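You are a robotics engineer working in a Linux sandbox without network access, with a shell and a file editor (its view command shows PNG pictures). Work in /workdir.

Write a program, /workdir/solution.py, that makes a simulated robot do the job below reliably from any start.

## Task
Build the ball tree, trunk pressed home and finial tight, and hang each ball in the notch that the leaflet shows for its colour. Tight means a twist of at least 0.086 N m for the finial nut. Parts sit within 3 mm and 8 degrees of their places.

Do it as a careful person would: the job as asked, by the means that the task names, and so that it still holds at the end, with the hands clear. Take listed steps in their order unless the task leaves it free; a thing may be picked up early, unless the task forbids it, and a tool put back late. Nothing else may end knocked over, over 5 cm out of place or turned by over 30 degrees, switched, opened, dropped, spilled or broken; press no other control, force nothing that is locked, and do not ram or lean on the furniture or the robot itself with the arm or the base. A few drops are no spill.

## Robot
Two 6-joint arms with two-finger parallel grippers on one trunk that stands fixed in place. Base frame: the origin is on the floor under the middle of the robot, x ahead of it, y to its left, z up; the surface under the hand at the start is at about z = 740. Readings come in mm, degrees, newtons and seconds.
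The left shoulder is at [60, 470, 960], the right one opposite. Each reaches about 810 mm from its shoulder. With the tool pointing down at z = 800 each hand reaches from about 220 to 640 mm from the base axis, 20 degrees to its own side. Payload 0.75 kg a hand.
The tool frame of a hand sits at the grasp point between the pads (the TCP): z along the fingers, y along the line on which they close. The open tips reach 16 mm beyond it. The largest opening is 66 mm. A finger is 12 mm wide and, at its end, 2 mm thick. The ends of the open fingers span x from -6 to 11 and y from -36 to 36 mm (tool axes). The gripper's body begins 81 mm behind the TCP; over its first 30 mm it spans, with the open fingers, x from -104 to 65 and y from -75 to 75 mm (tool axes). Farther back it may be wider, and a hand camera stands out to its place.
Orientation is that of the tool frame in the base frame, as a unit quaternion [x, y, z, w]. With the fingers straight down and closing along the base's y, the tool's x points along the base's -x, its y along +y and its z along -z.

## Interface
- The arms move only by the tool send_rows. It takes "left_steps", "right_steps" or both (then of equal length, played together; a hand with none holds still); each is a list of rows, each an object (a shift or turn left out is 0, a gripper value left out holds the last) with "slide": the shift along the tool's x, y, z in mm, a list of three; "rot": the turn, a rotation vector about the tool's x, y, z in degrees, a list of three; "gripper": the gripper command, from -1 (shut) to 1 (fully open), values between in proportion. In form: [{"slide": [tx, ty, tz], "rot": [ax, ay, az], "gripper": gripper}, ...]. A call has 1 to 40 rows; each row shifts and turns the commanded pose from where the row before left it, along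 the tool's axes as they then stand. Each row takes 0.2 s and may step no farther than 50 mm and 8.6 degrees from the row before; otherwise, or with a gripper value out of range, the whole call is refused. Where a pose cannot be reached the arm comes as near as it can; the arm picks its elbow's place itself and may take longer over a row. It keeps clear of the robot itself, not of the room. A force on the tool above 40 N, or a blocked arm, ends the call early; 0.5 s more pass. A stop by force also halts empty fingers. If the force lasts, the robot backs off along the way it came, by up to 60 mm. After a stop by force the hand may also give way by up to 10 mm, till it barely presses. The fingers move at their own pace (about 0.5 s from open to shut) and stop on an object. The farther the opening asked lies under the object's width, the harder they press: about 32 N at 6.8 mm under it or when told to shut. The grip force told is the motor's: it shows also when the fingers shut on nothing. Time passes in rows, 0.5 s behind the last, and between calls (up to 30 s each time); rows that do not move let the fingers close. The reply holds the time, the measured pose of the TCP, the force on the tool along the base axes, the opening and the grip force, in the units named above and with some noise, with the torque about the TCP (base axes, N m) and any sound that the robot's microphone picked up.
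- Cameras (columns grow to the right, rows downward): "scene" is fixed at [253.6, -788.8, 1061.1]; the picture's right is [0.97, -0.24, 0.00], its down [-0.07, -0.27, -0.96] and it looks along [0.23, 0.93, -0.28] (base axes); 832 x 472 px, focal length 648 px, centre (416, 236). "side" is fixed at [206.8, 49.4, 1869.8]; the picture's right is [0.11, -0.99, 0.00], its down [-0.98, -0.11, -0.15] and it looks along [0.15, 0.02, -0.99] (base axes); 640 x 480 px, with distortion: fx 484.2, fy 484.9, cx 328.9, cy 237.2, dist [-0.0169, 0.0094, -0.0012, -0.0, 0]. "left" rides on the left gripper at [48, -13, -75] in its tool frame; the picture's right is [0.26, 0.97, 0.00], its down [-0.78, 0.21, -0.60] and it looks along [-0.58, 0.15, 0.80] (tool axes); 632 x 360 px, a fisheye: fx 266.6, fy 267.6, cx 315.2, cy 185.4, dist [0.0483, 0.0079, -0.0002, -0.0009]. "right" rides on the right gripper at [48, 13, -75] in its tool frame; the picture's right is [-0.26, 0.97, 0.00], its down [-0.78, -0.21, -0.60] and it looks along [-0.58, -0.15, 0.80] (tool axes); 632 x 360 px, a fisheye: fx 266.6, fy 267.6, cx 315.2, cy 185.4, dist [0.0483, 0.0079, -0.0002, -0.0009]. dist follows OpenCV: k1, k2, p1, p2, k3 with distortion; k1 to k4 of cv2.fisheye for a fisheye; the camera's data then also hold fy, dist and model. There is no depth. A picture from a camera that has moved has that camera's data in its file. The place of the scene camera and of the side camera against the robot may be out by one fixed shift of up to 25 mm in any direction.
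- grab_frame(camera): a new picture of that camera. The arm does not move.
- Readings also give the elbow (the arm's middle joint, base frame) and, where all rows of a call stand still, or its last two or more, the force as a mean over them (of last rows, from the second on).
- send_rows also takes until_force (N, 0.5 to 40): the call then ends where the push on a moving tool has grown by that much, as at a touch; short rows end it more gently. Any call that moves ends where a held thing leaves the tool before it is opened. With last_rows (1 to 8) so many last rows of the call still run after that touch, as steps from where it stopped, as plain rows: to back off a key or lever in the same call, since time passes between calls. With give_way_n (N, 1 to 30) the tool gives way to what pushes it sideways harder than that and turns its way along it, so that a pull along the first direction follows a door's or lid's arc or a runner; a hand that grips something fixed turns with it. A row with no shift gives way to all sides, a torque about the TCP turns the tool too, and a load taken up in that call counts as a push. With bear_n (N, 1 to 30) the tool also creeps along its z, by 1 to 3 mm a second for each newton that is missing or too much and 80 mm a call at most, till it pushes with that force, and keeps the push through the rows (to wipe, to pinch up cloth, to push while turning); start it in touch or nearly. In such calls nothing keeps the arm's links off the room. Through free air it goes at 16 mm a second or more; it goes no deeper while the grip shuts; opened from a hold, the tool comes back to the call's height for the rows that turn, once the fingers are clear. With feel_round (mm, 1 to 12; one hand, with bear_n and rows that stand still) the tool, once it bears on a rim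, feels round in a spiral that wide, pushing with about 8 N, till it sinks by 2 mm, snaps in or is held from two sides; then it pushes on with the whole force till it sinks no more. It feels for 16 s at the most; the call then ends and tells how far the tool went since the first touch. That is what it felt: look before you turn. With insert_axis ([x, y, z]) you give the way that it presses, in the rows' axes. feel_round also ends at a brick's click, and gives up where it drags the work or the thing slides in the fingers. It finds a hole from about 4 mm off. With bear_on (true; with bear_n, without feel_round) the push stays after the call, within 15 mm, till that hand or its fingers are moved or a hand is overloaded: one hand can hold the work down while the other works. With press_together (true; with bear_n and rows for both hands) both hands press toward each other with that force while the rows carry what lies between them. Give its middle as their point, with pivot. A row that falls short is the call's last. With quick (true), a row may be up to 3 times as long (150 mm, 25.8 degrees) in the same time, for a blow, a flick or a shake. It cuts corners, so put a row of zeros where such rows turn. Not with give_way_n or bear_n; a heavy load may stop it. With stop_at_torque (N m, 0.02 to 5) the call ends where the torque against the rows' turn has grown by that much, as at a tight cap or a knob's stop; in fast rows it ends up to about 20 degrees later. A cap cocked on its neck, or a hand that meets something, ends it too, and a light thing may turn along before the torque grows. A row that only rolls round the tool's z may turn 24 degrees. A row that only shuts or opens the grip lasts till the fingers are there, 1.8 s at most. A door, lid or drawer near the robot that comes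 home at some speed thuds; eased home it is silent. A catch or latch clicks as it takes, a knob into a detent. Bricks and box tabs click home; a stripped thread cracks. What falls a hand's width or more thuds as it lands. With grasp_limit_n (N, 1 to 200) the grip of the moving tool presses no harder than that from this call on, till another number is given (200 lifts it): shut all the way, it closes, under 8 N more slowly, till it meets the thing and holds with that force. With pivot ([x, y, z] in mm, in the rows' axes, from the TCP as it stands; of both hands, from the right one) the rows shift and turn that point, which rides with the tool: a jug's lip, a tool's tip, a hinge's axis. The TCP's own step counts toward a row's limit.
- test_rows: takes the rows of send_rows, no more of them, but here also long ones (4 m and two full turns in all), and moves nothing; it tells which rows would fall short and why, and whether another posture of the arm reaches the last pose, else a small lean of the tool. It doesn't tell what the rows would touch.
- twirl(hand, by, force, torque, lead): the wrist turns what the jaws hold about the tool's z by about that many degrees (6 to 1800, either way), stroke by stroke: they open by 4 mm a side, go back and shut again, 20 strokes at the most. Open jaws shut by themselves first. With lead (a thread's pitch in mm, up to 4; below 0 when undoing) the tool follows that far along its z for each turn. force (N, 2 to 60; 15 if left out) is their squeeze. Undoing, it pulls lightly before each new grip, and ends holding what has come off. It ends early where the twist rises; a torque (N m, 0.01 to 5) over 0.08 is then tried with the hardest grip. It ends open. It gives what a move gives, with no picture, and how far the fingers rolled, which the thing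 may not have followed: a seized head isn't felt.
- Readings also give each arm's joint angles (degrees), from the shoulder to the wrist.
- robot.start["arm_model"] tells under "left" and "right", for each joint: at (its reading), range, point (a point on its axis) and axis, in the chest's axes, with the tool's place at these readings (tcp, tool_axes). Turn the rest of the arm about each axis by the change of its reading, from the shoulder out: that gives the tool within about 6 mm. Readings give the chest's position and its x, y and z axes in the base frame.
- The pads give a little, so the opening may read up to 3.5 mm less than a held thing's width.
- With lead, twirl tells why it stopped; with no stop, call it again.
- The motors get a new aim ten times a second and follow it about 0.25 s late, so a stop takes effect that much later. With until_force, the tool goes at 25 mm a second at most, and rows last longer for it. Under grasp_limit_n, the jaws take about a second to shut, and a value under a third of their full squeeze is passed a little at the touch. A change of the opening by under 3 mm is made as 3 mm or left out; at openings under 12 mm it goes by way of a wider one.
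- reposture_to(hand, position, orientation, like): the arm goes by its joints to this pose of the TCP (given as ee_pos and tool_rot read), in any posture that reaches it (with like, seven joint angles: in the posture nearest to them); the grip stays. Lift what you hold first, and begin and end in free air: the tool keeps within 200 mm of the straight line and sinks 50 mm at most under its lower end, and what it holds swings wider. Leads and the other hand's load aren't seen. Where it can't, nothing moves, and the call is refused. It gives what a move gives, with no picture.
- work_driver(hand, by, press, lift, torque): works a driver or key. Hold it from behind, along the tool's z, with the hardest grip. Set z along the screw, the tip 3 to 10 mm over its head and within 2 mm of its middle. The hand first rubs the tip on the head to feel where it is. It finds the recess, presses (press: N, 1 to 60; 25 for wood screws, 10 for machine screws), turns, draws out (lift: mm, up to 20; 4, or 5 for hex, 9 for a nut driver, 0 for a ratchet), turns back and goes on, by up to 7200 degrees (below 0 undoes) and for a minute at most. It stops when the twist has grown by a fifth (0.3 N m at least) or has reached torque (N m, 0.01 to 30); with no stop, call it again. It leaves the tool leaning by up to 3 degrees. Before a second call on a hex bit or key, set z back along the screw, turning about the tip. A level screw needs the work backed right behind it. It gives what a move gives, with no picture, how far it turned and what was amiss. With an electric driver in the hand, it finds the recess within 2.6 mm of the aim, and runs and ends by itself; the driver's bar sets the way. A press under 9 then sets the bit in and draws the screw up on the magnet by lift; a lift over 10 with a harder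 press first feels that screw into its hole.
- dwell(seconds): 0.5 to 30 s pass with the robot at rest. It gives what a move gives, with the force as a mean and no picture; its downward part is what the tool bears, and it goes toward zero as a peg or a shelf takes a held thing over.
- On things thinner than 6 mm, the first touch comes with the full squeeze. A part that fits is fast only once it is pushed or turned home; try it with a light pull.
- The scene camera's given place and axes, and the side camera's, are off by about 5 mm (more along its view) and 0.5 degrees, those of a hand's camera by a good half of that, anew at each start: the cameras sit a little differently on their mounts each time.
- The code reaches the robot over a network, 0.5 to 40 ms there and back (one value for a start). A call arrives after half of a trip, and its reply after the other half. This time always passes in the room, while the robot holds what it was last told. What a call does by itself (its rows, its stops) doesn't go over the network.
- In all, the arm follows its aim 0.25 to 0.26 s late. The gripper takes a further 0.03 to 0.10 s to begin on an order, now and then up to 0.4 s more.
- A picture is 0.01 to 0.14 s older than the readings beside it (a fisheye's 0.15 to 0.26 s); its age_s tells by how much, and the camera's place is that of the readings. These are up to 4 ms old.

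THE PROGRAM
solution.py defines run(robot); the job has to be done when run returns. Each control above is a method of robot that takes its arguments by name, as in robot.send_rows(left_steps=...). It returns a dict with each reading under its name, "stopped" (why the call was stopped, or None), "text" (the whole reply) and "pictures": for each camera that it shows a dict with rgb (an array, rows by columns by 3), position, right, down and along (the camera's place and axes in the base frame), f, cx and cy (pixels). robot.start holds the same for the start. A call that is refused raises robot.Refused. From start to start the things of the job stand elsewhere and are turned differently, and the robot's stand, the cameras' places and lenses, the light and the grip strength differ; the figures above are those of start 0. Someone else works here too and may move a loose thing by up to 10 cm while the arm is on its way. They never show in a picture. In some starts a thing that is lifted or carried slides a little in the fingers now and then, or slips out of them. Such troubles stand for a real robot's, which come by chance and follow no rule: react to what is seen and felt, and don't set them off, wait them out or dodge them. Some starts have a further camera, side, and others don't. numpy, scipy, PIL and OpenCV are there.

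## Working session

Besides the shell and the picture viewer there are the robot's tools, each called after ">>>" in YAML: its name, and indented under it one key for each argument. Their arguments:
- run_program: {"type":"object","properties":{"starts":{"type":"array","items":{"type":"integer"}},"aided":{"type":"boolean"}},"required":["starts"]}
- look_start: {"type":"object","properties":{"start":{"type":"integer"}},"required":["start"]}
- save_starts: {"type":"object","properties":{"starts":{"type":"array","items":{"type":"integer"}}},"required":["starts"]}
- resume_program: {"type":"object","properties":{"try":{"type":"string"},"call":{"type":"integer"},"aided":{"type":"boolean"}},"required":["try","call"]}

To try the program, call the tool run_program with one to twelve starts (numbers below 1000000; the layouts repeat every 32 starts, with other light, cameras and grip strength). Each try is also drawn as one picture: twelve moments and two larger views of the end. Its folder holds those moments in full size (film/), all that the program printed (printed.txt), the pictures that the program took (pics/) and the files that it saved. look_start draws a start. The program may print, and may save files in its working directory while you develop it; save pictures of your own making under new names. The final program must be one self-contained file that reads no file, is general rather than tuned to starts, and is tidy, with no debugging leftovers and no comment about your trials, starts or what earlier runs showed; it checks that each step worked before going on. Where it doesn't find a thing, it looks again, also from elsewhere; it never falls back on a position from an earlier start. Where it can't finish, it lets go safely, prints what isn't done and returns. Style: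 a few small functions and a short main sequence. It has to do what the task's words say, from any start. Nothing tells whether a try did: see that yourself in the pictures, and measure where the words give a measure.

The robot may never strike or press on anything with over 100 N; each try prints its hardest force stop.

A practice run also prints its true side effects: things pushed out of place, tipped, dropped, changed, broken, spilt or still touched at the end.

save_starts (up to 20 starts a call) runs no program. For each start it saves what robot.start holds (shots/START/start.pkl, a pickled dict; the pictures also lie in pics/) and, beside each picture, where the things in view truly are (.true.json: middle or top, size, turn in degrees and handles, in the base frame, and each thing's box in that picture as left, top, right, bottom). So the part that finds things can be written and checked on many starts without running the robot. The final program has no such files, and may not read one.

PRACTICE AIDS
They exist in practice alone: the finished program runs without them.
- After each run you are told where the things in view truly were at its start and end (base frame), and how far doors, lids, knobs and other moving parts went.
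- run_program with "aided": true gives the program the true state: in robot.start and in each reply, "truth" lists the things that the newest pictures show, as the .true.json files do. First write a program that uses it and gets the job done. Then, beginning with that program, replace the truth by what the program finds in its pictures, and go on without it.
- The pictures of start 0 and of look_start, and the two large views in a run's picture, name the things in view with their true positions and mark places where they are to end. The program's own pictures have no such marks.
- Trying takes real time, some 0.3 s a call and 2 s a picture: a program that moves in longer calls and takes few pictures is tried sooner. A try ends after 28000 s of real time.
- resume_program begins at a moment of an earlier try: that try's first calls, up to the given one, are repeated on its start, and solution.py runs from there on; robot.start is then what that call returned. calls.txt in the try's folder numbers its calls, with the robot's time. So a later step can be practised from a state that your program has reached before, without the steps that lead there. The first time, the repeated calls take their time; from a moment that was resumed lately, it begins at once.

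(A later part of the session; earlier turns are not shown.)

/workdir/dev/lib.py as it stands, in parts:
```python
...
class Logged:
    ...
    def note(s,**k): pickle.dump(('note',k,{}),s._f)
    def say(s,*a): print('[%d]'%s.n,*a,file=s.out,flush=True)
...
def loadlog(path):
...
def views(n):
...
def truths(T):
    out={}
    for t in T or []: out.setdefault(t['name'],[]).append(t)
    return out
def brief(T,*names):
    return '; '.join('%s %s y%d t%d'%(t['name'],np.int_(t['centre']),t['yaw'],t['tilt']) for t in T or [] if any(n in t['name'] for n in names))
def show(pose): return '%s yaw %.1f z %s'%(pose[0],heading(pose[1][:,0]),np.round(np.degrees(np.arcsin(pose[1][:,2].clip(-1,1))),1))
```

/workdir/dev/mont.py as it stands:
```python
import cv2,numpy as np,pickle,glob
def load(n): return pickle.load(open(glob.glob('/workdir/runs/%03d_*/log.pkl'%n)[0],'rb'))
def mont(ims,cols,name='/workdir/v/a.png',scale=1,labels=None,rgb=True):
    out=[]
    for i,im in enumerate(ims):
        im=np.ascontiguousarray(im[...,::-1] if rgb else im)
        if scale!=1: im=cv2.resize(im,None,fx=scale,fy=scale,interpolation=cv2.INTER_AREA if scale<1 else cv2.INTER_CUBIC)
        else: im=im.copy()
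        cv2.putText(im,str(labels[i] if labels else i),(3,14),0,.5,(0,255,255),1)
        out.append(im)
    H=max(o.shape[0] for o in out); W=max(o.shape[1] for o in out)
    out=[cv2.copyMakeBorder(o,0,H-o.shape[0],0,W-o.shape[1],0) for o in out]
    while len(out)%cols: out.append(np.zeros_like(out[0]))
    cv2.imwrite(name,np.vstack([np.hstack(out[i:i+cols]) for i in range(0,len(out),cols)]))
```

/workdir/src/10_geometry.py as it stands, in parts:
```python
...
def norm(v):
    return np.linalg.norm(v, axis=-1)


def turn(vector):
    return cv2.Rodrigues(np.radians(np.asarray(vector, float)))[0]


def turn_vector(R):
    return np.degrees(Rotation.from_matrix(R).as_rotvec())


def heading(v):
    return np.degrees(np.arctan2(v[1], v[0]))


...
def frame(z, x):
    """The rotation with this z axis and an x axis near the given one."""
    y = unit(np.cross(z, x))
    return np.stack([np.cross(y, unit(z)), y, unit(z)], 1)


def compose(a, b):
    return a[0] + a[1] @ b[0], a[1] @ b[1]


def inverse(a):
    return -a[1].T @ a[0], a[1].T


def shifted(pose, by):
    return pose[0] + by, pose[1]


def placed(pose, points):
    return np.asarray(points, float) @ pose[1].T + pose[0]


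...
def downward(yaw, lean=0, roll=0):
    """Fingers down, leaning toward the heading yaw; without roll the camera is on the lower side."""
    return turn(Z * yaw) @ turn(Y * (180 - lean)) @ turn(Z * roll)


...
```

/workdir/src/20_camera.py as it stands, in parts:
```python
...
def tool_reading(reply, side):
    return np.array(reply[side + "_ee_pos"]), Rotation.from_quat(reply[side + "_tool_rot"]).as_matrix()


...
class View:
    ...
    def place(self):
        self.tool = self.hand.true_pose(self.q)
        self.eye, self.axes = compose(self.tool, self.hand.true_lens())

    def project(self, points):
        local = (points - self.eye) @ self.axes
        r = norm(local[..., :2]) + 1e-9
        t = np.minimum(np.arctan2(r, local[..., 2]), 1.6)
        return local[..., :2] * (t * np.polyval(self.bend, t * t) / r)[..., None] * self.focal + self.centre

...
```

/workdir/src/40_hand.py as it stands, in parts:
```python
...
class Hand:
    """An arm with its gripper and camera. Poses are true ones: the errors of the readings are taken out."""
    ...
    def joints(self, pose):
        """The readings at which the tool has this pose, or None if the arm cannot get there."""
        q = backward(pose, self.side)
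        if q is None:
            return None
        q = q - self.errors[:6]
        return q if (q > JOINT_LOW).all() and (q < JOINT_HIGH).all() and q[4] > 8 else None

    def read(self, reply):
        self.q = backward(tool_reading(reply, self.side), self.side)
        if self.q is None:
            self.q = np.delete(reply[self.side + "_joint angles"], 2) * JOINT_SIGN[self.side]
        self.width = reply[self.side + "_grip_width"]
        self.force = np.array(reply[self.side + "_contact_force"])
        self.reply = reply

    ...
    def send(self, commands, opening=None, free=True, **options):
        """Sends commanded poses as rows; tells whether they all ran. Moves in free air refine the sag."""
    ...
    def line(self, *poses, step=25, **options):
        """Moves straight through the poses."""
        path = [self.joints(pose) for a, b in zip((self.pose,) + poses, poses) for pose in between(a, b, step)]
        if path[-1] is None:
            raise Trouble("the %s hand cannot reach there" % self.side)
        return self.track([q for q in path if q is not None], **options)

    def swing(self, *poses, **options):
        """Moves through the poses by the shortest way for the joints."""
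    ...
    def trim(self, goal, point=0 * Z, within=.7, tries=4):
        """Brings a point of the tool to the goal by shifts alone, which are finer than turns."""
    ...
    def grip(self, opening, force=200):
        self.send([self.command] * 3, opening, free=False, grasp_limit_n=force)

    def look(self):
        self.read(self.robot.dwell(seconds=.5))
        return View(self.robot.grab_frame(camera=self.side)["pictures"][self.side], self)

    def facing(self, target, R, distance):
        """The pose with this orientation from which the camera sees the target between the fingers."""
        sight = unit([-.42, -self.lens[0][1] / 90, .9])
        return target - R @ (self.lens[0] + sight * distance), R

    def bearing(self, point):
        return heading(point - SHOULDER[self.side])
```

```bash
cd /workdir/dev; cat >> lib.py <<'E'
def bundle(hand,V,shape,guess):
    sig=np.array([.05,1,1,3,3,3,2,2,3,.3,.3,.3,20,20,1,10]); y=np.zeros(16)
    def put(y):
        x=y*sig; hand.errors=x[:12]
        for v in V: v.place()
        return guess[0]+x[12:15],turn(Z*x[15])@guess[1]
    for it in range(3):
        pose=put(y); O=[]
        for v in V:
            f=Fit([v],shape,pose,[9,9,5,3,3,3] if it==0 else [3,3,3,1,1,1],(24,16,10,6,3,2) if it==0 else (6,3,2,2))
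            if f.score>.6: O.append((v,[e[f.good>.5] for e in f.edges]))
        def res(y):
            pose=put(y); out=[((v.project(placed(pose,P))-u)*n).sum(1)*6/np.sqrt(len(P)) for v,(P,n,u) in O]; res.e=np.array([norm(o)/6 for o in out])
            return np.concatenate(out+[y])
        y=least_squares(res,y).x; res(y)
    return put(y),res.e
def calib(x,t):
    c=np.array(t['centre'])+[0,0,t['size'][2]/2]; az=x.bearing(c); V=[]
    for da,tilt,roll,d in [(0,0,0,200),(0,25,0,240),(35,20,0,200),(70,5,0,170),(0,10,90,200),(0,15,-90,200),(-70,5,0,170),(-35,20,0,200),(0,-10,0,150)]:
        pose=x.facing(c,downward(az+da,tilt,roll),d)
        if x.joints(pose) is None: continue
        x.swing(pose); V.append(x.look())
    left=x.side=='left'
    pose,e=bundle(x,V,base_outline if left else board_outline,(c,turn(Z*(t['yaw']+(0 if left else 90)))))
    x.robot.note(cal=x.errors,h=x.side); x.robot.say('cal',np.round(x.errors,2).tolist(),pose[0]-c,np.round(e,2).tolist()); return pose
class Replay:
    """answers the first n calls from a log, then hands over to the robot"""
    def __init__(s,log,n,robot=None):
        s.L=[l for l in loadlog(log) if l[0]!='note']; s.start=s.L[0][2]; s.n=n; s.i=0; s.robot=robot; s.Refused=robot.Refused if robot else KeyError; s.hands=[]
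        s.cmd={h:tool_reading(s.start,h) for h in SHOULDER}; s.warned=False
    def __getattr__(s,name):
        def call(**k):
            if s.i>=s.n:
                if s.robot is None: raise SystemExit('log ends')
                return getattr(s.robot,name)(**k)
            s.i+=1; n,k0,r=s.L[s.i]
            if n!=name: raise SystemExit('call %d differs: %s, was %s'%(s.i,name,n))
            if repr(k)!=repr(k0) and not s.warned: s.warned=True; print('call %d has other arguments'%s.i)
            return r
        return call
def upover(x,p,z=1030):
    a=x.bearing(x.pose[0]); b=x.bearing(p)
    x.swing((SHOULDER[x.side]*FLAT+turn(Z*a)@[400,0,z],downward(a)),(SHOULDER[x.side]*FLAT+turn(Z*b)@[400,0,z],downward(b)))
def best(x,poses):
    c=[(abs(x.joints(p)[5]),i) for i,p in enumerate(poses) if x.joints(p) is not None]
    return min(c)[1]
def tp(t,shift,dz=0):
    return np.array(t['centre'])+shift+Z*dz,turn(Z*t['yaw'])@turn(Y*t['tilt'])
E
cat > /workdir/solution.py <<'E'
import sys; sys.path.insert(0,'/workdir/dev')
from lib import *
def run(robot):
    robot=Logged(robot); T=truths(robot.start['truth']); say=robot.say
    x,r=Hand(robot,'left'),Hand(robot,'right')
    r.swing((np.array([300,-450,1050.]),downward(0)))
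    base=calib(x,T['tree base'][0]); sh=(base[0]-T['tree base'][0]['centre'])*FLAT
    tr=tp(T['tree trunk'][0],sh,-90); az=x.bearing(tr[0]); upover(x,tr[0])
    x.swing(x.facing(tr[0]+Z*110,downward(az,10),220)); v=x.look()
    f=Fit([v],block_outline,tr,[6,6,1,.5,.5,3],(14,8,4,2,2)); say('block',show(f.pose),f.score)
    f=Fit([v],trunk_outline,f.pose,[1,1,1,1,1,.5]); say('trunk',show(f.pose),f.score); tr=f.pose
    G=[(tr[0]+Z*165,downward(heading(tr[1][:,0])+a)) for a in (0,90,180,270)]; g=G[best(x,G)]
    x.swing(shifted(g,Z*70),opening=40); v=x.look(); f=Fit([v],trunk_outline,tr,[2,2,1,1,1,.5]); say('trunk',show(f.pose),f.score)
    g=(placed(f.pose,Z*165),g[1]); x.line(g); say('err',x.pose[0]-g[0]); x.trim(g[0]); say('err',x.pose[0]-g[0]); x.grip(0); say('w',x.width,x.force)
    held=compose(inverse(x.pose),(tr[0],frame(Z,x.pose[1][:,0])))
    x.line(shifted(x.pose,Z*60)); robot.note(tag='held'); v=x.look(); say(x.force,brief(robot.truth,'trunk'))
    f=Fit([v],trunk_outline,compose(x.pose,held),[3,3,2,2,2,.5]); held=compose(inverse(x.pose),f.pose); say('held',show(held),f.score)
    G=[compose((base[0]+Z*50,base[1]@turn(Z*a)),inverse(held)) for a in (0,90,180,270)]; k=best(x,G); x.swing(G[k])
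    v=x.look(); f=Fit([v],base_outline,base,[3,3,1,1,1,1]); say('base',show(f.pose),f.score,f.seen); base=f.pose
    f=Fit([v],trunk_outline,compose(x.pose,held),[3,3,2,2,2,.5]); held=compose(inverse(x.pose),f.pose); say('held',show(held),f.score)
    tip=placed(held,-Z*TENON); x.line(compose((base[0]+Z*24,frame(Z,base[1]@turn(Z*90*k)@X)),inverse(held)))
    say('err',placed(x.pose,tip)-base[0]); x.trim(base[0]+Z*4,tip); say('err',placed(x.pose,tip)-base[0]); v=x.look(); say(brief(robot.truth,'trunk','base'))
    x.send([x.command]*3,free=False,bear_n=25,feel_round=3); say(x.reply['text'][:300],placed(x.pose,tip)-base[0],x.force)
    v=x.look(); say(brief(robot.truth,'trunk','base'),x.force)
    x.command=tool_reading(x.reply,'left')
    robot.note(tag='pressed'); v=x.look()
E
```

```text
(no output)
```

>>> run_program:
  starts: [4]
  aided: true

```text
start 4: the program ran to its end; ended at 98 s after 58 calls; force stops 0; side effects: bt trunk is still touched; picture: runs/013_start4/film.png
truly, at the start (base frame, mm): tree base middle [509.0, 309.0, 754.0], turned -49.0 degrees; notched arm middle [487.0, 457.0, 747.0], turned -2.0 degrees; green bead middle [293.0, 377.0, 756.0], turned 79.0 degrees; red ball middle [405.0, 101.0, 782.0], turned -171.0 degrees; red ball middle [481.0, 123.0, 782.0], turned -135.0 degrees; cream ball middle [625.0, -36.0, 759.0], turned 89.0 degrees; cream ball middle [360.0, -141.0, 782.0], turned -32.0 degrees; notched arm middle [516.0, 507.0, 747.0], turned 2.0 degrees; green bead middle [374.0, 739.0, 756.0], turned -16.0 degrees; blue ball middle [538.0, -118.0, 782.0], turned -157.0 degrees; blue ball middle [564.0, 158.0, 782.0], turned 103.0 degrees; yellow ball middle [464.0, -114.0, 782.0], turned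 -57.0 degrees; yellow ball middle [386.0, -46.0, 791.0], turned 0.0 degrees; tree trunk middle [453.0, 606.0, 856.0], turned -116.0 degrees; finial nut middle [319.0, 586.0, 753.0], turned 2.0 degrees; ball board middle [420.0, -10.0, 750.0], turned -90.0 degrees
truly, at the end (base frame, mm): tree base middle [509.0, 309.0, 754.0], turned -49.0 degrees; notched arm middle [487.0, 457.0, 747.0], turned -2.0 degrees; green bead middle [293.0, 377.0, 756.0], turned 79.0 degrees; red ball middle [405.0, 101.0, 782.0], turned -171.0 degrees; red ball middle [481.0, 123.0, 782.0], turned -135.0 degrees; cream ball middle [625.0, -36.0, 759.0], turned 89.0 degrees; cream ball middle [360.0, -141.0, 782.0], turned -32.0 degrees; notched arm middle [516.0, 507.0, 747.0], turned 2.0 degrees; green bead middle [374.0, 739.0, 756.0], turned -16.0 degrees; blue ball middle [538.0, -118.0, 782.0], turned -157.0 degrees; blue ball middle [564.0, 158.0, 782.0], turned 103.0 degrees; yellow ball middle [464.0, -114.0, 782.0], turned -57.0 degrees; yellow ball middle [386.0, -46.0, 791.0], turned 0.0 degrees; tree trunk middle [508.0, 308.0, 859.0], turned 130.0 degrees; finial nut middle [319.0, 586.0, 753.0], turned 2.0 degrees; trunk block middle [449.0, 605.0, 753.0], turned -116.0 degrees
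```

```bash
cd /workdir; cat runs/013*/out.txt; tail -8 runs/013*/calls.txt | cut -c1-250
```

```text
[28] cal [-0.0, -0.18, 0.36, 4.36, -1.99, -0.64, -0.5, 0.82, -0.1, -0.31, -0.13, -0.02] [ 9.3 14.3 -0.3] [0.34, 0.29, 0.33, 0.29, 0.31, 0.35, 0.28, 0.36, 0.29]
[32] block [454.6 620.2 763.5] yaw -114.6 z [-0.3  0.1 89.7] 0.9129122565774357
[32] trunk [454.8 620.  764.9] yaw -114.5 z [-0.1 -0.1 89.8] 0.4822801532167377
[35] trunk [453.8 621.3 764.8] yaw -114.5 z [ 0.2 -0.5 89.5] 0.2969238204185409
[36] err [ 1.9  1.  -0.6]
[39] err [-0.  -0.3 -0.1]
[40] w 8.9 [4.8 1.  0.6]
[43] [ 0.  -0.2 -4.2] tree trunk [450 606 913] y-116 t0; trunk block [449 605 753] y-116 t0
[43] held [ -1.5  -1.6 163.7] yaw -0.0 z [  1.    0.5 -88.9] 0.2829038312358241
[46] base [518.8 323.5 767.9] yaw -47.6 z [ 0.5  0.1 89.5] 0.7635048627853394 0.8888888888888888
[46] held [ -1.7  -1.  163.9] yaw -0.0 z [  1.    0.5 -88.9] 0.25627972833041485
[47] err [1.7 1.3 6.3]
[51] err [ 0.1 -0.1  4.1]
[53] tree base [509 309 754] y-49 t0; tree trunk [510 308 881] y131 t1; trunk block [449 605 753] y-116 t0
[54] time: 95.6
left_ee_pos: [506.4, 308.1, 931.6]
left_tool_rot: [0.408, 0.912, -0.029, -0.009]
left_contact_force: [6.1, -2.7, 10.4]
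left_mean force: [0.44, -0.5, 8.79]
left_torque: [-0.03, -0.02, 0.1]
left_grip_width: 8.9
left_grasp_force: 33.6
left_joint angles: [18.6, 26.6, 0.0, 76.9, 3.2, 77.8, -30 [  0.3  -2.6 -20.9] [ 6.1 -2.7 10.4]
[56] tree base [509 309 754] y-49 t0; tree trunk [508 308 859] y130 t1; trunk block [449 605 753] y-116 t0 [ 3.7 -2.   9.9]
51 76.0 s send_rows
52 77.0 s dwell
53 77.0 s grab_frame
54 95.6 s send_rows
55 96.6 s dwell
56 96.6 s grab_frame
57 97.7 s dwell
58 97.7 s grab_frame
```

```bash
cd /workdir/dev; python - <<'E'
from lib import *
L=[l for l in loadlog(13) if l[0]!='note']; print(L[54][2]['text'][-700:]); print([k for k in L[54][2] if 'left' not in k and 'right' not in k])
V=views(13)[-7:]
mont([v.rgb for v in V[:6]],3,labels=[v.n for v in V])
E
```

```text
width: 8.9
left_grasp_force: 33.6
left_joint angles: [18.6, 26.6, 0.0, 76.9, 3.2, 77.8, -30.4]
left_elbow: [237.9, 410.0, 1201.1]
right_ee_pos: [296.5, -450.7, 1048.3]
right_tool_rot: [0.003, 1.0, 0.008, -0.001]
right_contact_force: [1.3, -0.5, 0.0]
right_mean force: [1.0, 0.42, 0.28]
right_torque: [-0.02, 0.01, -0.02]
right_grip_width: 66.0
right_grasp_force: 0.0
right_joint angles: [3.9, -23.0, 0.0, 115.2, 0.9, 87.9, 4.1]
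right_elbow: [-2.0, -473.8, 1258.9]
left joints allow a turn about the tool's z of: [140.0, -200.0]
the left tool went since the first touch: [-3.9, 0.0, -2.6]
chest position: [-0.2, 0.0, 960.1]
chest axes: [[1.0, 0.0, 0.0002], [0.0, 1.0, 0.0001], [-0.0002, -0.0001, 1.0]]
['stopped', 'text', 'time', 'chest position', 'chest axes', 'truth', 'pictures']
```

View /workdir/v/a.png

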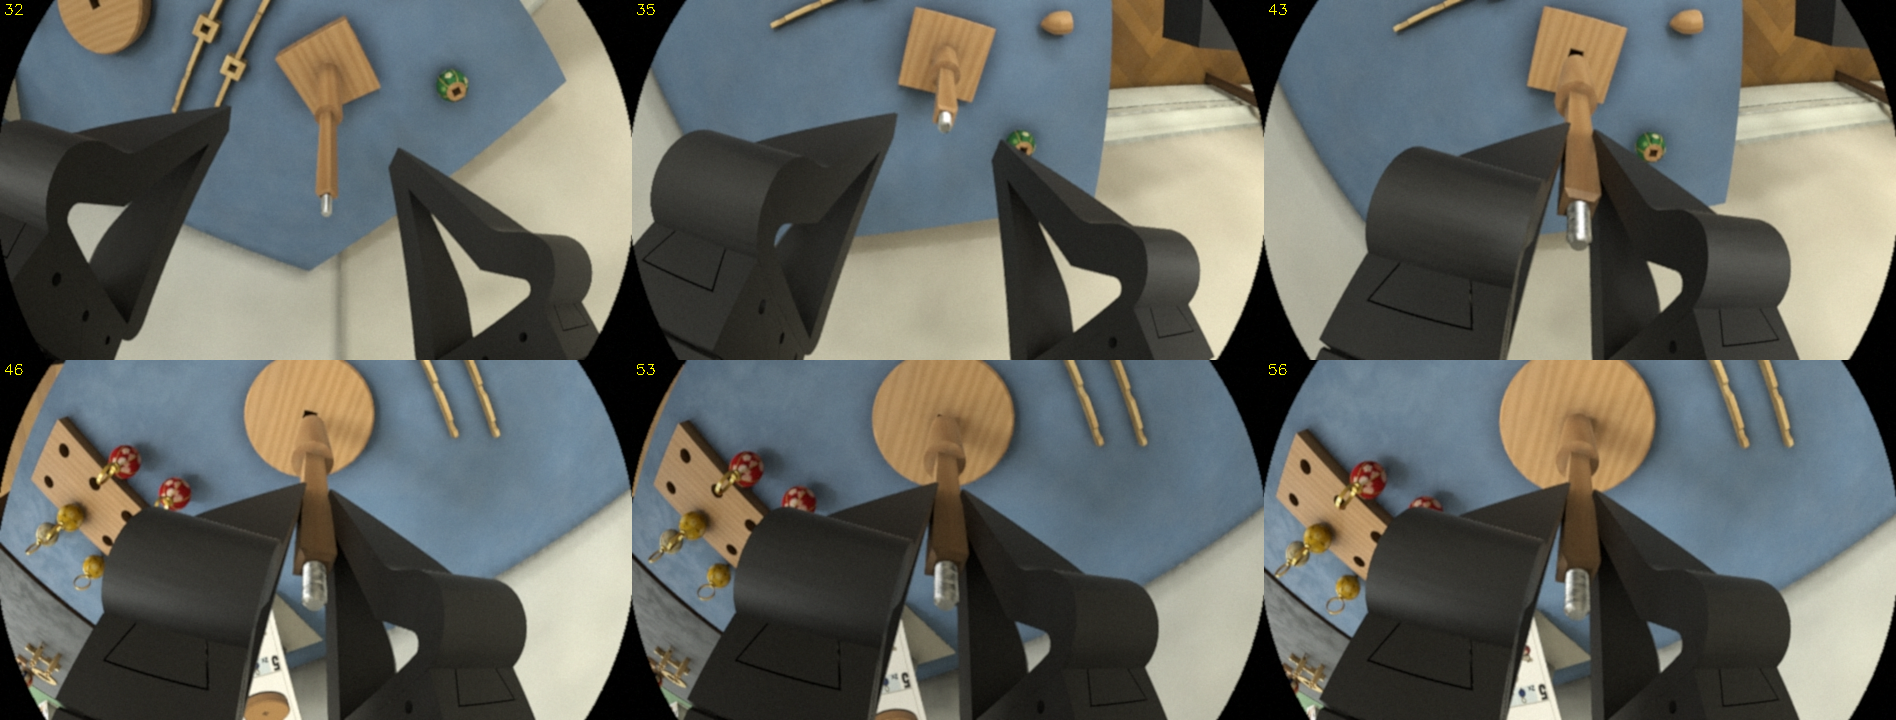

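```bash
cd /workdir; sed -i 's/robot=Logged(robot); T=/robot=Logged(Replay(13,58,robot)); T=/' solution.py; cat >> solution.py <<'E'
    def tell(*a): say(*a,x.pose[0],x.force,'w',x.width,x.reply.get('left_mean force'),[k for k in x.reply if 'sound' in k],brief(robot.truth,'tree','notched','green'))
    x.send([x.command]*15,free=False,bear_n=30); tell('pressed'); x.look(); tell()
    x.grip(30); x.command=tool_reading(x.reply,'left'); x.line(x.pose); x.look(); tell('released')
    x.line((base[0]+Z*165,frame(-Z,x.pose[1][:,0]))); x.trim(base[0]+Z*165); x.grip(0)
    x.line(shifted(x.pose,Z*15)); x.look(); tell('lifted'); x.read(robot.dwell(seconds=4)); x.look(); tell()
    x.line(shifted(x.pose,np.array([-40,-20,0.]))); x.look(); tell('moved')
    x.line((x.pose[0]*FLAT+Z*932,x.pose[1])); x.look(); tell('down'); x.grip(40); base=(x.pose[0]*FLAT+Z*768,frame(Z,x.pose[1][:,0])); x.line(shifted(x.pose,Z*70))
    def thread(t,shape,dz,w,quarter,seat):
        p=tp(t,sh); G=[(p[0]+Z*dz,downward(heading(p[1][:,0])+a)) for a in ((0,180) if shape is arm_outline else (0,90,180,270))]; g=G[best(x,G)]
        upover(x,p[0]); x.swing(shifted(g,Z*60),opening=w); v=x.look(); f=Fit([v],shape,p,[8,8,1,.5,.5,3],(24,14,8,4,2,2)); say('part',show(f.pose),f.score); p=f.pose
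        G=[(p[0]+Z*dz,downward(heading(p[1][:,0])+a)) for a in (0,90,180,270)]; g=min(G,key=lambda a:norm(turn_vector(a[1].T@g[1])))
        x.line(shifted(g,Z*25),g); x.trim(g[0]); x.grip(0); held=compose(inverse(x.pose),p); tell('gripped'); x.line(shifted(x.pose,Z*100))
        upover(x,base[0]); A=[0,180] if shape is arm_outline else [0,90,180,270]; A=[a+quarter for a in A]
        G=[compose((base[0]+Z*230,base[1]@turn(Z*a)),inverse(held)) for a in A]; k=best(x,G); x.swing(G[k]); robot.note(tag='over'); v=x.look()
        f=Fit([v],shape,compose(x.pose,held),[2,2,2,2,2,2]); say('held',show(held),show(compose(inverse(x.pose),f.pose)),f.score); held=compose(inverse(x.pose),f.pose)
        f=Fit([v],base_outline,base,[3,3,.5,.3,.3,.1]); say('base',show(f.pose),f.score,f.seen); b=f.pose
        R=frame(Z,b[1]@turn(Z*A[k])@X); hh=7 if shape is arm_outline else 16
        x.line(compose((b[0]+Z*(203+hh),R),inverse(held))); x.trim(b[0]+Z*(201+hh),held[0]); x.look(); tell('above',placed(x.pose,held[0])-b[0])
        for z in (180+hh,seat):
            x.line(compose((b[0]+Z*z,R),inverse(held)),step=6,free=False); x.look(); tell('in',placed(x.pose,held[0])-b[0])
        x.grip(w); x.line((x.pose[0]*FLAT+Z*1010,x.pose[1])); x.look(); tell('done')
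    thread(T['notched arm'][0],arm_outline,11,42,0,112)
    thread(T['green bead'][0],bead_outline,6,60,0,126)
    thread(T['notched arm'][1],arm_outline,11,42,90,149)
    thread(T['green bead'][1],bead_outline,6,60,0,171)
E
```

```text
(no output)
```

>>> resume_program:
  try: "013_start4"
  call: 58
  aided: true

```text
start 4: the program ran to its end; ended at 275 s after 147 calls; force stops 0; side effects: none; picture: runs/014_start4/film.png
truly, at the start (base frame, mm): tree base middle [509.0, 309.0, 754.0], turned -49.0 degrees; notched arm middle [487.0, 457.0, 747.0], turned -2.0 degrees; green bead middle [293.0, 377.0, 756.0], turned 79.0 degrees; red ball middle [405.0, 101.0, 782.0], turned -171.0 degrees; red ball middle [481.0, 123.0, 782.0], turned -135.0 degrees; cream ball middle [625.0, -36.0, 759.0], turned 89.0 degrees; cream ball middle [360.0, -141.0, 782.0], turned -32.0 degrees; notched arm middle [516.0, 507.0, 747.0], turned 2.0 degrees; green bead middle [374.0, 739.0, 756.0], turned -16.0 degrees; blue ball middle [538.0, -118.0, 782.0], turned -157.0 degrees; blue ball middle [564.0, 158.0, 782.0], turned 103.0 degrees; yellow ball middle [464.0, -114.0, 782.0], turned -57.0 degrees; yellow ball middle [386.0, -46.0, 791.0], turned 0.0 degrees; tree trunk middle [453.0, 606.0, 856.0], turned -116.0 degrees; finial nut middle [319.0, 586.0, 753.0], turned 2.0 degrees; ball board middle [420.0, -10.0, 750.0], turned -90.0 degrees
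truly, at the end (base frame, mm): tree base middle [472.0, 295.0, 754.0], turned -49.0 degrees; notched arm middle [472.0, 295.0, 871.0], turned -51.0 degrees; green bead middle [472.0, 295.0, 894.0], turned 41.0 degrees; red ball middle [405.0, 101.0, 782.0], turned -171.0 degrees; red ball middle [481.0, 123.0, 782.0], turned -135.0 degrees; cream ball middle [625.0, -36.0, 759.0], turned 89.0 degrees; cream ball middle [360.0, -141.0, 782.0], turned -32.0 degrees; notched arm middle [472.0, 295.0, 917.0], turned 40.0 degrees; green bead middle [472.0, 295.0, 940.0], turned -141.0 degrees; blue ball middle [538.0, -118.0, 782.0], turned -157.0 degrees; blue ball middle [564.0, 158.0, 782.0], turned 103.0 degrees; yellow ball middle [464.0, -114.0, 782.0], turned -57.0 degrees; yellow ball middle [386.0, -46.0, 791.0], turned 0.0 degrees; tree trunk middle [472.0, 295.0, 858.0], turned 130.0 degrees; finial nut middle [319.0, 586.0, 753.0], turned 2.0 degrees; ball board middle [420.0, -10.0, 750.0], turned -90.0 degrees
```

```bash
cd /workdir; ls runs; tail -n +21 runs/014*/out.txt | sed 's/notched //g; s/green //g; s/tree //g' | cut -c1-260
```

```text
003_start5
004_start0
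005_start0
006_start0
007_start0
007_start1
007_start2
007_start4
008_start2
009_start1
010_start1
011_start1
012_start1
013_start4
014_start4
left_grip_width: 8.9
left_grasp_force: 33.6
left_joint angles: [18.6, 26.6, 0.0, 76.9, 3.2, 77.8, -30 [  0.3  -2.6 -20.9] [ 6.1 -2.7 10.4]
[56] base [509 309 754] y-49 t0; trunk [508 308 859] y130 t1; trunk block [449 605 753] y-116 t0 [ 3.7 -2.   9.9]
[59] pressed [520.1 319.9 894.2] [ 0.7  0.4 21.4] w 8.9 [1.34, 0.34, 20.16] [] base [509 309 754] y-49 t0; arm [487 457 747] y-2 t0; bead [293 377 756] y79 t0; arm [516 507 747] y2 t0; bead [374 739 756] y-16 t0; trunk [509 309 858] y130 t0
[61] [520.1 319.9 894. ] [ 1.8  0.6 22.3] w 8.9 [1.57, 0.58, 21.77] [] base [509 309 754] y-49 t0; arm [487 457 747] y-2 t0; bead [293 377 756] y79 t0; arm [516 507 747] y2 t0; bead [374 739 756] y-16 t0; trunk [509 309 858] y130 t0
[65] released [517.3 322.4 886.7] [ 2.   0.2 17.6] w 30.0 [2.62, 0.48, 16.96] [] base [509 309 754] y-49 t0; arm [487 457 747] y-2 t0; bead [293 377 756] y79 t0; arm [516 507 747] y2 t0; bead [374 739 756] y-16 t0; trunk [509 309 858] y130 t0
[74] lifted [516.3 324.8 940.1] [ -7.4   1.6 -11.6] w 8.9 [-7.28, 2.41, -11.51] [] base [502 310 761] y-49 t2; arm [487 457 747] y-2 t0; bead [293 377 756] y79 t0; arm [516 507 747] y2 t0; bead [374 739 756] y-16 t0; trunk [505 310 865] y130 t2
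[77] [517.3 324.5 940.9] [ -5.2   1.7 -11.4] w 8.9 [-5.47, 1.7, -10.51] [] base [503 309 762] y-49 t2; arm [487 457 747] y-2 t0; bead [293 377 756] y79 t0; arm [516 507 747] y2 t0; bead [374 739 756] y-16 t0; trunk [506 310 865] y130 t2
[80] moved [482.4 308.1 933.5] [11.7 -1.9 -7. ] w 8.9 [10.56, -2.34, -6.71] [] base [472 295 754] y-49 t0; arm [487 457 747] y-2 t0; bead [293 377 756] y79 t0; arm [516 507 747] y2 t0; bead [374 739 756] y-16 t0; trunk [472 295 858] y130 t0
[83] down [482.7 308.1 933.5] [ 4.7 -0.5 -1.9] w 8.9 [3.98, -1.06, -1.53] [] base [472 295 754] y-49 t0; arm [487 457 747] y-2 t0; bead [293 377 756] y79 t0; arm [516 507 747] y2 t0; bead [374 739 756] y-16 t0; trunk [472 295 858] y130 t0
[89] part [491.7 470.5 745.8] yaw -0.5 z [-0.4 -0.  89.6] 0.9312685261601987
[95] gripped [490.5 470.8 756. ] [ 6.4 -0.1  0.4] w 25.1 [5.25, -0.5, -0.31] [] base [472 295 754] y-49 t0; arm [486 457 747] y-2 t0; bead [293 377 756] y79 t0; arm [516 507 747] y2 t0; bead [374 739 756] y-16 t0; trunk [472 295 858] y130 t0
[100] held [-1.5 -0.3 10.1] yaw -179.6 z [  1.6   0.1 -88.4] [-2.1  0.  11.7] yaw -179.6 z [  1.4   0.5 -88.5] 0.66420383217894
[100] base [481.7 308.1 767.9] yaw 131.5 z [ 0.  0. 90.] 0.5120330161236702 0.9791666666666666
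[104] above [  0.3  -0.  208.3] [480.6 309.3 988. ] [ 5.3 -2.6  1.1] w 25.1 [6.28, -2.73, 1.03] [] base [472 295 754] y-49 t0; arm [472 295 978] y-50 t1; bead [293 377 756] y79 t0; arm [516 507 747] y2 t0; bead [374 739 756] y-16 t0; trunk [472 295 858] y130 t
[107] in [  0.4  -0.5 188.1] [480.8 308.9 967.8] [ 2.2 -0.5  6. ] w 25.1 [2.36, -0.33, 5.34] [] base [472 295 754] y-49 t0; arm [472 294 958] y-50 t1; bead [293 377 756] y79 t0; arm [516 507 747] y2 t0; bead [374 739 756] y-16 t0; trunk [472 295 858] y130 t0
[110] in [  1.   -0.5 111.9] [481.4 308.8 891.5] [-0.8  0.2  3.1] w 25.1 [0.05, -0.09, 2.78] [] base [472 295 754] y-49 t0; arm [473 295 882] y-50 t1; bead [293 377 756] y79 t0; arm [516 507 747] y2 t0; bead [374 739 756] y-16 t0; trunk [472 295 858] y130 t0
[114] done [ 481.7  308.5 1010.2] [ 0.4  0.  -3.3] w 41.9 [-0.16, -0.18, -2.98] [] base [472 295 754] y-49 t0; arm [472 295 871] y-50 t0; bead [293 377 756] y79 t0; arm [516 507 747] y2 t0; bead [374 739 756] y-16 t0; trunk [472 295 858] y130 t0
[118] part [300.  386.1 755.4] yaw 77.3 z [-0.4 -0.1 89.6] 0.8797608079581425
[124] gripped [300.5 386.7 761.5] [ 1.7 -1.3  0.1] w 38.6 [1.07, -0.94, 0.32] [] base [472 295 754] y-49 t0; arm [472 295 871] y-51 t0; bead [294 378 756] y79 t0; arm [516 507 747] y2 t0; bead [374 739 756] y-16 t0; trunk [472 295 858] y130 t0
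[129] held [ 0.3 -0.6  6. ] yaw 89.2 z [  0.8  -0.2 -89.1] [-0.   0.3  5.2] yaw 87.8 z [  1.6  -0.2 -88.4] 0.7217469957139757
[129] base [482.1 308.1 768.1] yaw 131.5 z [ 0.   0.1 89.9] 0.5260360024192117 0.9166666666666666
[134] above [ -0.2  -0.  217.4] [481.8 307.8 990.6] [-5.6  1.9 -2. ] w 38.6 [-6.78, 2.84, -2.27] [] base [472 295 754] y-49 t0; arm [472 295 871] y-51 t0; bead [472 294 985] y42 t2; arm [516 507 747] y2 t0; bead [374 739 756] y-16 t0; trunk [472 295 858] y130 
[137] in [  0.1   0.4 195.8] [482.1 308.3 969. ] [ 1.6 -0.1  2.7] w 38.6 [1.25, -0.48, 3.22] [] base [472 295 754] y-49 t0; arm [472 295 871] y-51 t0; bead [473 294 964] y42 t2; arm [516 507 747] y2 t0; bead [374 739 756] y-16 t0; trunk [472 295 858] y130 t0
[140] in [ -0.6   0.7 126.2] [481.4 308.5 899.5] [ 1.  -0.2  4.8] w 38.6 [1.46, -0.24, 4.06] [] base [472 295 754] y-49 t0; arm [472 295 871] y-51 t1; bead [472 295 894] y41 t1; arm [516 507 747] y2 t0; bead [374 739 756] y-16 t0; trunk [472 295 858] y130 t0
[144] done [ 480.3  308.6 1009.7] [ 0.4 -0.7 -2.3] w 59.7 [-0.36, -0.41, -2.93] [] base [472 295 754] y-49 t0; arm [472 295 871] y-51 t0; bead [472 295 894] y41 t0; arm [516 507 747] y2 t0; bead [374 739 756] y-16 t0; trunk [472 295 858] y130 t0
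[148] part [520.  521.5 745.5] yaw 2.9 z [-0.4  0.1 89.6] 0.9422918434351519
[152] gripped [521.  522.1 757. ] [-5.7  0.   1.7] w 25.1 [-5.07, -0.01, 1.02] [] base [472 295 754] y-49 t0; arm [472 295 871] y-51 t0; bead [472 295 894] y41 t0; arm [517 508 748] y2 t0; bead [374 739 756] y-16 t0; trunk [472 295 858] y130 t0
[157] held [ 0.9 -0.5 11.5] yaw -179.6 z [  1.1   0.1 -88.9] [-0.8  0.4 11.4] yaw -179.7 z [  0.9   0.3 -89. ] 0.7454592985265395
[157] base [481.2 308.  767.6] yaw 131.5 z [-0.   0.  89.9] 0.45007381582618655 0.9236111111111112
[163] above [ -0.2  -0.5 207.9] [480.8 306.8 986.9] [ 2.6 -1.4  1.6] w 25.1 [2.47, -0.17, 1.87] [] base [472 295 754] y-49 t0; arm [472 295 871] y-51 t0; bead [472 295 894] y41 t0; arm [471 293 977] y40 t0; bead [374 739 756] y-16 t0; trunk [472 295 858] y130 
[166] in [  0.    1.8 183.3] [481.  309.  962.3] [ 1.2 -0.3  3.6] w 25.1 [2.34, 0.23, 4.25] [] base [472 295 754] y-49 t0; arm [472 295 871] y-51 t0; bead [472 295 894] y41 t0; arm [472 295 953] y40 t1; bead [374 739 756] y-16 t0; trunk [472 295 858] y130 t0
[169] in [  0.5   1.4 147.5] [481.6 308.6 926.5] [ 1.5 -0.9  8.5] w 25.1 [2.05, -0.45, 7.59] [] base [472 295 754] y-49 t0; arm [472 295 871] y-51 t0; bead [472 295 894] y41 t1; arm [472 294 917] y41 t1; bead [374 739 756] y-16 t0; trunk [472 295 858] y130 t0
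[173] done [ 479.9  308.9 1008. ] [ 3.3 -1.  -0.8] w 41.9 [2.63, -0.84, -0.92] [] base [472 295 754] y-49 t0; arm [472 295 871] y-51 t0; bead [472 295 894] y41 t0; arm [472 295 917] y41 t0; bead [374 739 756] y-16 t0; trunk [472 295 858] y130 t0
[177] part [385.  752.8 756. ] yaw -17.4 z [ 0.1  0.1 89.9] 0.1694805046607708
[183] gripped [384.6 751.8 761.3] [4.2 3.4 0.4] w 38.3 [3.28, 3.37, -0.27] [] base [472 295 754] y-49 t0; arm [472 295 871] y-51 t0; bead [472 295 894] y41 t0; arm [472 295 917] y41 t0; bead [385 735 758] y-14 t9; trunk [472 295 858] y130 t0
[188] held [-1.1 -0.2  5.4] yaw -90.4 z [  0.5   0.9 -89. ] [-1.7 -0.9  6.8] yaw -91.2 z [  0.2   0.2 -89.7] 0.21406407626170032
[188] base [481.8 308.2 767.8] yaw 131.5 z [ 0.  0. 90.] 0.4181839336048473 0.9166666666666666
[195] above [  0.3  -0.  217.5] [481.7 310.  992.1] [-4.9  1.2 -2.2] w 38.3 [-4.31, 1.32, -2.29] [] base [472 295 754] y-49 t0; arm [472 295 871] y-51 t0; bead [472 295 894] y41 t0; arm [472 295 917] y41 t0; bead [469 301 988] y-136 t8; trunk [472 295 858] y13
[198] in [  1.7  -3.1 199.7] [483.  306.9 974.3] [ 2.1 -1.4  4.2] w 38.3 [2.05, -1.65, 5.31] [] base [472 295 754] y-49 t0; arm [472 295 871] y-51 t0; bead [472 295 894] y41 t0; arm [472 295 917] y40 t0; bead [470 297 970] y-136 t9; trunk [472 295 858] y130 t0
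[201] in [  2.3  -5.  198.2] [483.4 305.2 972.7] [-6.   1.5 27.9] w 38.3 [-6.61, 1.6, 27.81] [] base [472 295 754] y-49 t0; arm [473 295 871] y-51 t0; bead [473 295 894] y41 t0; arm [472 295 917] y40 t0; bead [471 295 969] y-136 t10; trunk [472 295 858] y130 t
[205] done [ 481.2  307.6 1011.4] [-0.5  0.2 -2.6] w 60.4 [-0.16, 0.5, -3.08] [] base [472 295 754] y-49 t0; arm [472 295 871] y-51 t0; bead [472 295 894] y41 t0; arm [472 295 917] y40 t0; bead [472 295 940] y-141 t0; trunk [472 295 858] y130 t0
```

```bash
cd /workdir; ls; ls src dev; wc -l src/*.py dev/lib.py; cat src/10_geometry.py src/20_camera.py
```

```text
dev
pics
runs
shots
solution.py
src
start0
truth0.json
v
dev:
__pycache__
a1.py
a10.py
a11.py
a2.py
a3.py
a4.py
a5.py
a6.py
a7.py
a8.py
a9.py
b1.py
b2.py
b3.py
b4.py
b5.py
b6.py
b7.py
b8.py
cam.py
fit.py
hand.py
kin.py
ld.py
lib.py
mo.py
mont.py
shape.py

src:
10_geometry.py
20_camera.py
30_contours.py
40_hand.py
  108 src/10_geometry.py
   57 src/20_camera.py
  206 src/30_contours.py
  124 src/40_hand.py
  113 dev/lib.py
  608 total
"""Builds the ball tree and hangs its balls.

Lengths are in mm and angles in degrees. A pose is a pair (position, rotation matrix) in the base frame.
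"""
import itertools

import cv2
import numpy as np
from scipy.optimize import least_squares
from scipy.spatial import cKDTree
from scipy.spatial.transform import Rotation

X, Y, Z = np.eye(3)
FLAT = X + Y
TABLE = 740.0
SHOULDER = {"left": np.array([60, 470, 960.0]), "right": np.array([60, -470, 960.0])}
JOINT_SIGN = {"left": np.array([-1, 1, 1, -1, 1, -1]), "right": np.ones(6)}
JOINT_LOW = np.array([-170, -100, 24, -170, -100, -168])
JOINT_HIGH = np.array([170, 66, 170, 170, 120, 168])
ELBOW, FOREARM, WRIST = np.array([59.55, 0, 300]), 300.0, 200.0


class Trouble(Exception):
    """A step did not work."""


# ---------------------------------------------------------------- geometry

def unit(v):
    v = np.asarray(v, float)
    return v / (np.linalg.norm(v, axis=-1, keepdims=True) + 1e-12)


def norm(v):
    return np.linalg.norm(v, axis=-1)


def turn(vector):
    return cv2.Rodrigues(np.radians(np.asarray(vector, float)))[0]


def turn_vector(R):
    return np.degrees(Rotation.from_matrix(R).as_rotvec())


def heading(v):
    return np.degrees(np.arctan2(v[1], v[0]))


def angle(a, b):
    return np.degrees(np.arccos(np.clip(unit(a) @ unit(b), -1, 1)))


def frame(z, x):
    """The rotation with this z axis and an x axis near the given one."""
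    y = unit(np.cross(z, x))
    return np.stack([np.cross(y, unit(z)), y, unit(z)], 1)


def compose(a, b):
    return a[0] + a[1] @ b[0], a[1] @ b[1]


def inverse(a):
    return -a[1].T @ a[0], a[1].T


def shifted(pose, by):
    return pose[0] + by, pose[1]


def placed(pose, points):
    return np.asarray(points, float) @ pose[1].T + pose[0]


def between(a, b, step=25, swing=6):
    """Poses along the straight way from a (left out) to b."""
    spin = turn_vector(b[1] @ a[1].T)
    n = int(max(norm(b[0] - a[0]) / step, norm(spin) / swing)) + 1
    return [(a[0] + (b[0] - a[0]) * t, turn(spin * t) @ a[1]) for t in np.arange(1, n + 1) / n]


def downward(yaw, lean=0, roll=0):
    """Fingers down, leaning toward the heading yaw; without roll the camera is on the lower side."""
    return turn(Z * yaw) @ turn(Y * (180 - lean)) @ turn(Z * roll)


def forward(q, side):
    R = turn(Z * q[0]) @ turn(Y * q[1])
    p = SHOULDER[side] + R @ ELBOW
    R = R @ turn(Y * q[2])
    p = p + R[:, 2] * FOREARM
    R = R @ turn(Z * q[3]) @ turn(Y * q[4]) @ turn(Z * q[5])
    return p + R[:, 2] * WRIST, R


def backward(pose, side):
    """The joint angles for a pose of the tool, or None beyond the arm's reach."""
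    w = pose[0] - pose[1][:, 2] * WRIST - SHOULDER[side]
    upper = norm(ELBOW)
    c = (w @ w - upper ** 2 - FOREARM ** 2) / (2 * upper * FOREARM)
    if abs(c) > 1:
        return None
    bend, crank = np.arccos(c), np.arctan2(ELBOW[0], ELBOW[2])
    rise = np.arctan2(norm(w[:2]), w[2]) - np.arctan2(FOREARM * np.sin(bend), upper + FOREARM * c) - crank
    M = (turn(Z * heading(w)) @ turn(Y * np.degrees(rise + bend + crank))).T @ pose[1]
    return np.degrees([np.arctan2(w[1], w[0]), rise, bend + crank, np.arctan2(M[1, 2], M[0, 2]),
                       np.arccos(np.clip(M[2, 2], -1, 1)), np.arctan2(M[2, 1], -M[2, 0])])


# ---------------------------------------------------------------- pictures

CHANNELS = np.array([[1 / 3, 1 / 3, 1 / 3], [1, 0, -1], [-.5, 1, -.5]], np.float32)


def camera_pose(picture):
    u, _, v = np.linalg.svd(np.array([picture["right"], picture["down"], picture["along"]]).T)
    return np.array(picture["position"], float), u @ v


def tool_reading(reply, side):
    return np.array(reply[side + "_ee_pos"]), Rotation.from_quat(reply[side + "_tool_rot"]).as_matrix()


def sample(image, uv, outside=0):
    flat = uv.reshape(-1, 2).astype(np.float32)
    padded = np.concatenate([flat, np.zeros((256 - len(flat) % 256, 2), np.float32)]).reshape(-1, 256, 2)
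    found = cv2.remap(image, padded, None, cv2.INTER_LINEAR, borderMode=cv2.BORDER_CONSTANT, borderValue=outside)
    return found.reshape(padded.size // 2, -1)[:len(flat)].reshape(uv.shape[:-1] + image.shape[2:])


class View:
    """A picture from a hand's fisheye camera, with the joint readings at which it was taken."""

    def __init__(self, picture, hand):
        self.rgb = picture["rgb"]
        self.focal = np.array([picture["f"], picture["fy"]])
        self.centre = np.array([picture["cx"], picture["cy"]])
        self.bend = np.r_[np.array(picture["dist"])[::-1], 1]
        self.hand = hand
        self.q = backward(compose(camera_pose(picture), inverse(hand.lens)), hand.side)
        self.place()
        smooth = cv2.GaussianBlur(self.rgb.astype(np.float32), (0, 0), .6)
        self.channels = smooth @ CHANNELS.T
        soft = cv2.GaussianBlur(smooth, (0, 0), 1)
        dark = ((soft.max(2) < 75) & (np.ptp(soft, axis=2) < 18)).astype(np.uint8)
        _, label, stats, _ = cv2.connectedComponentsWithStats(dark)
        self.hidden = cv2.dilate(dark * (stats[label, 4] > 1500), np.ones((5, 5), np.uint8)).astype(np.float32)

    def place(self):
        self.tool = self.hand.true_pose(self.q)
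        self.eye, self.axes = compose(self.tool, self.hand.true_lens())

    def project(self, points):
        local = (points - self.eye) @ self.axes
        r = norm(local[..., :2]) + 1e-9
        t = np.minimum(np.arctan2(r, local[..., 2]), 1.6)
        return local[..., :2] * (t * np.polyval(self.bend, t * t) / r)[..., None] * self.focal + self.centre

    def ray(self, uv):
        m = (np.asarray(uv, float) - self.centre) / self.focal
        t = r = norm(m)[..., None]
        for _ in range(8):
            t = r / np.polyval(self.bend, t * t)
        return np.concatenate([unit(m) * np.sin(t), np.cos(t)], -1) @ self.axes.T
```

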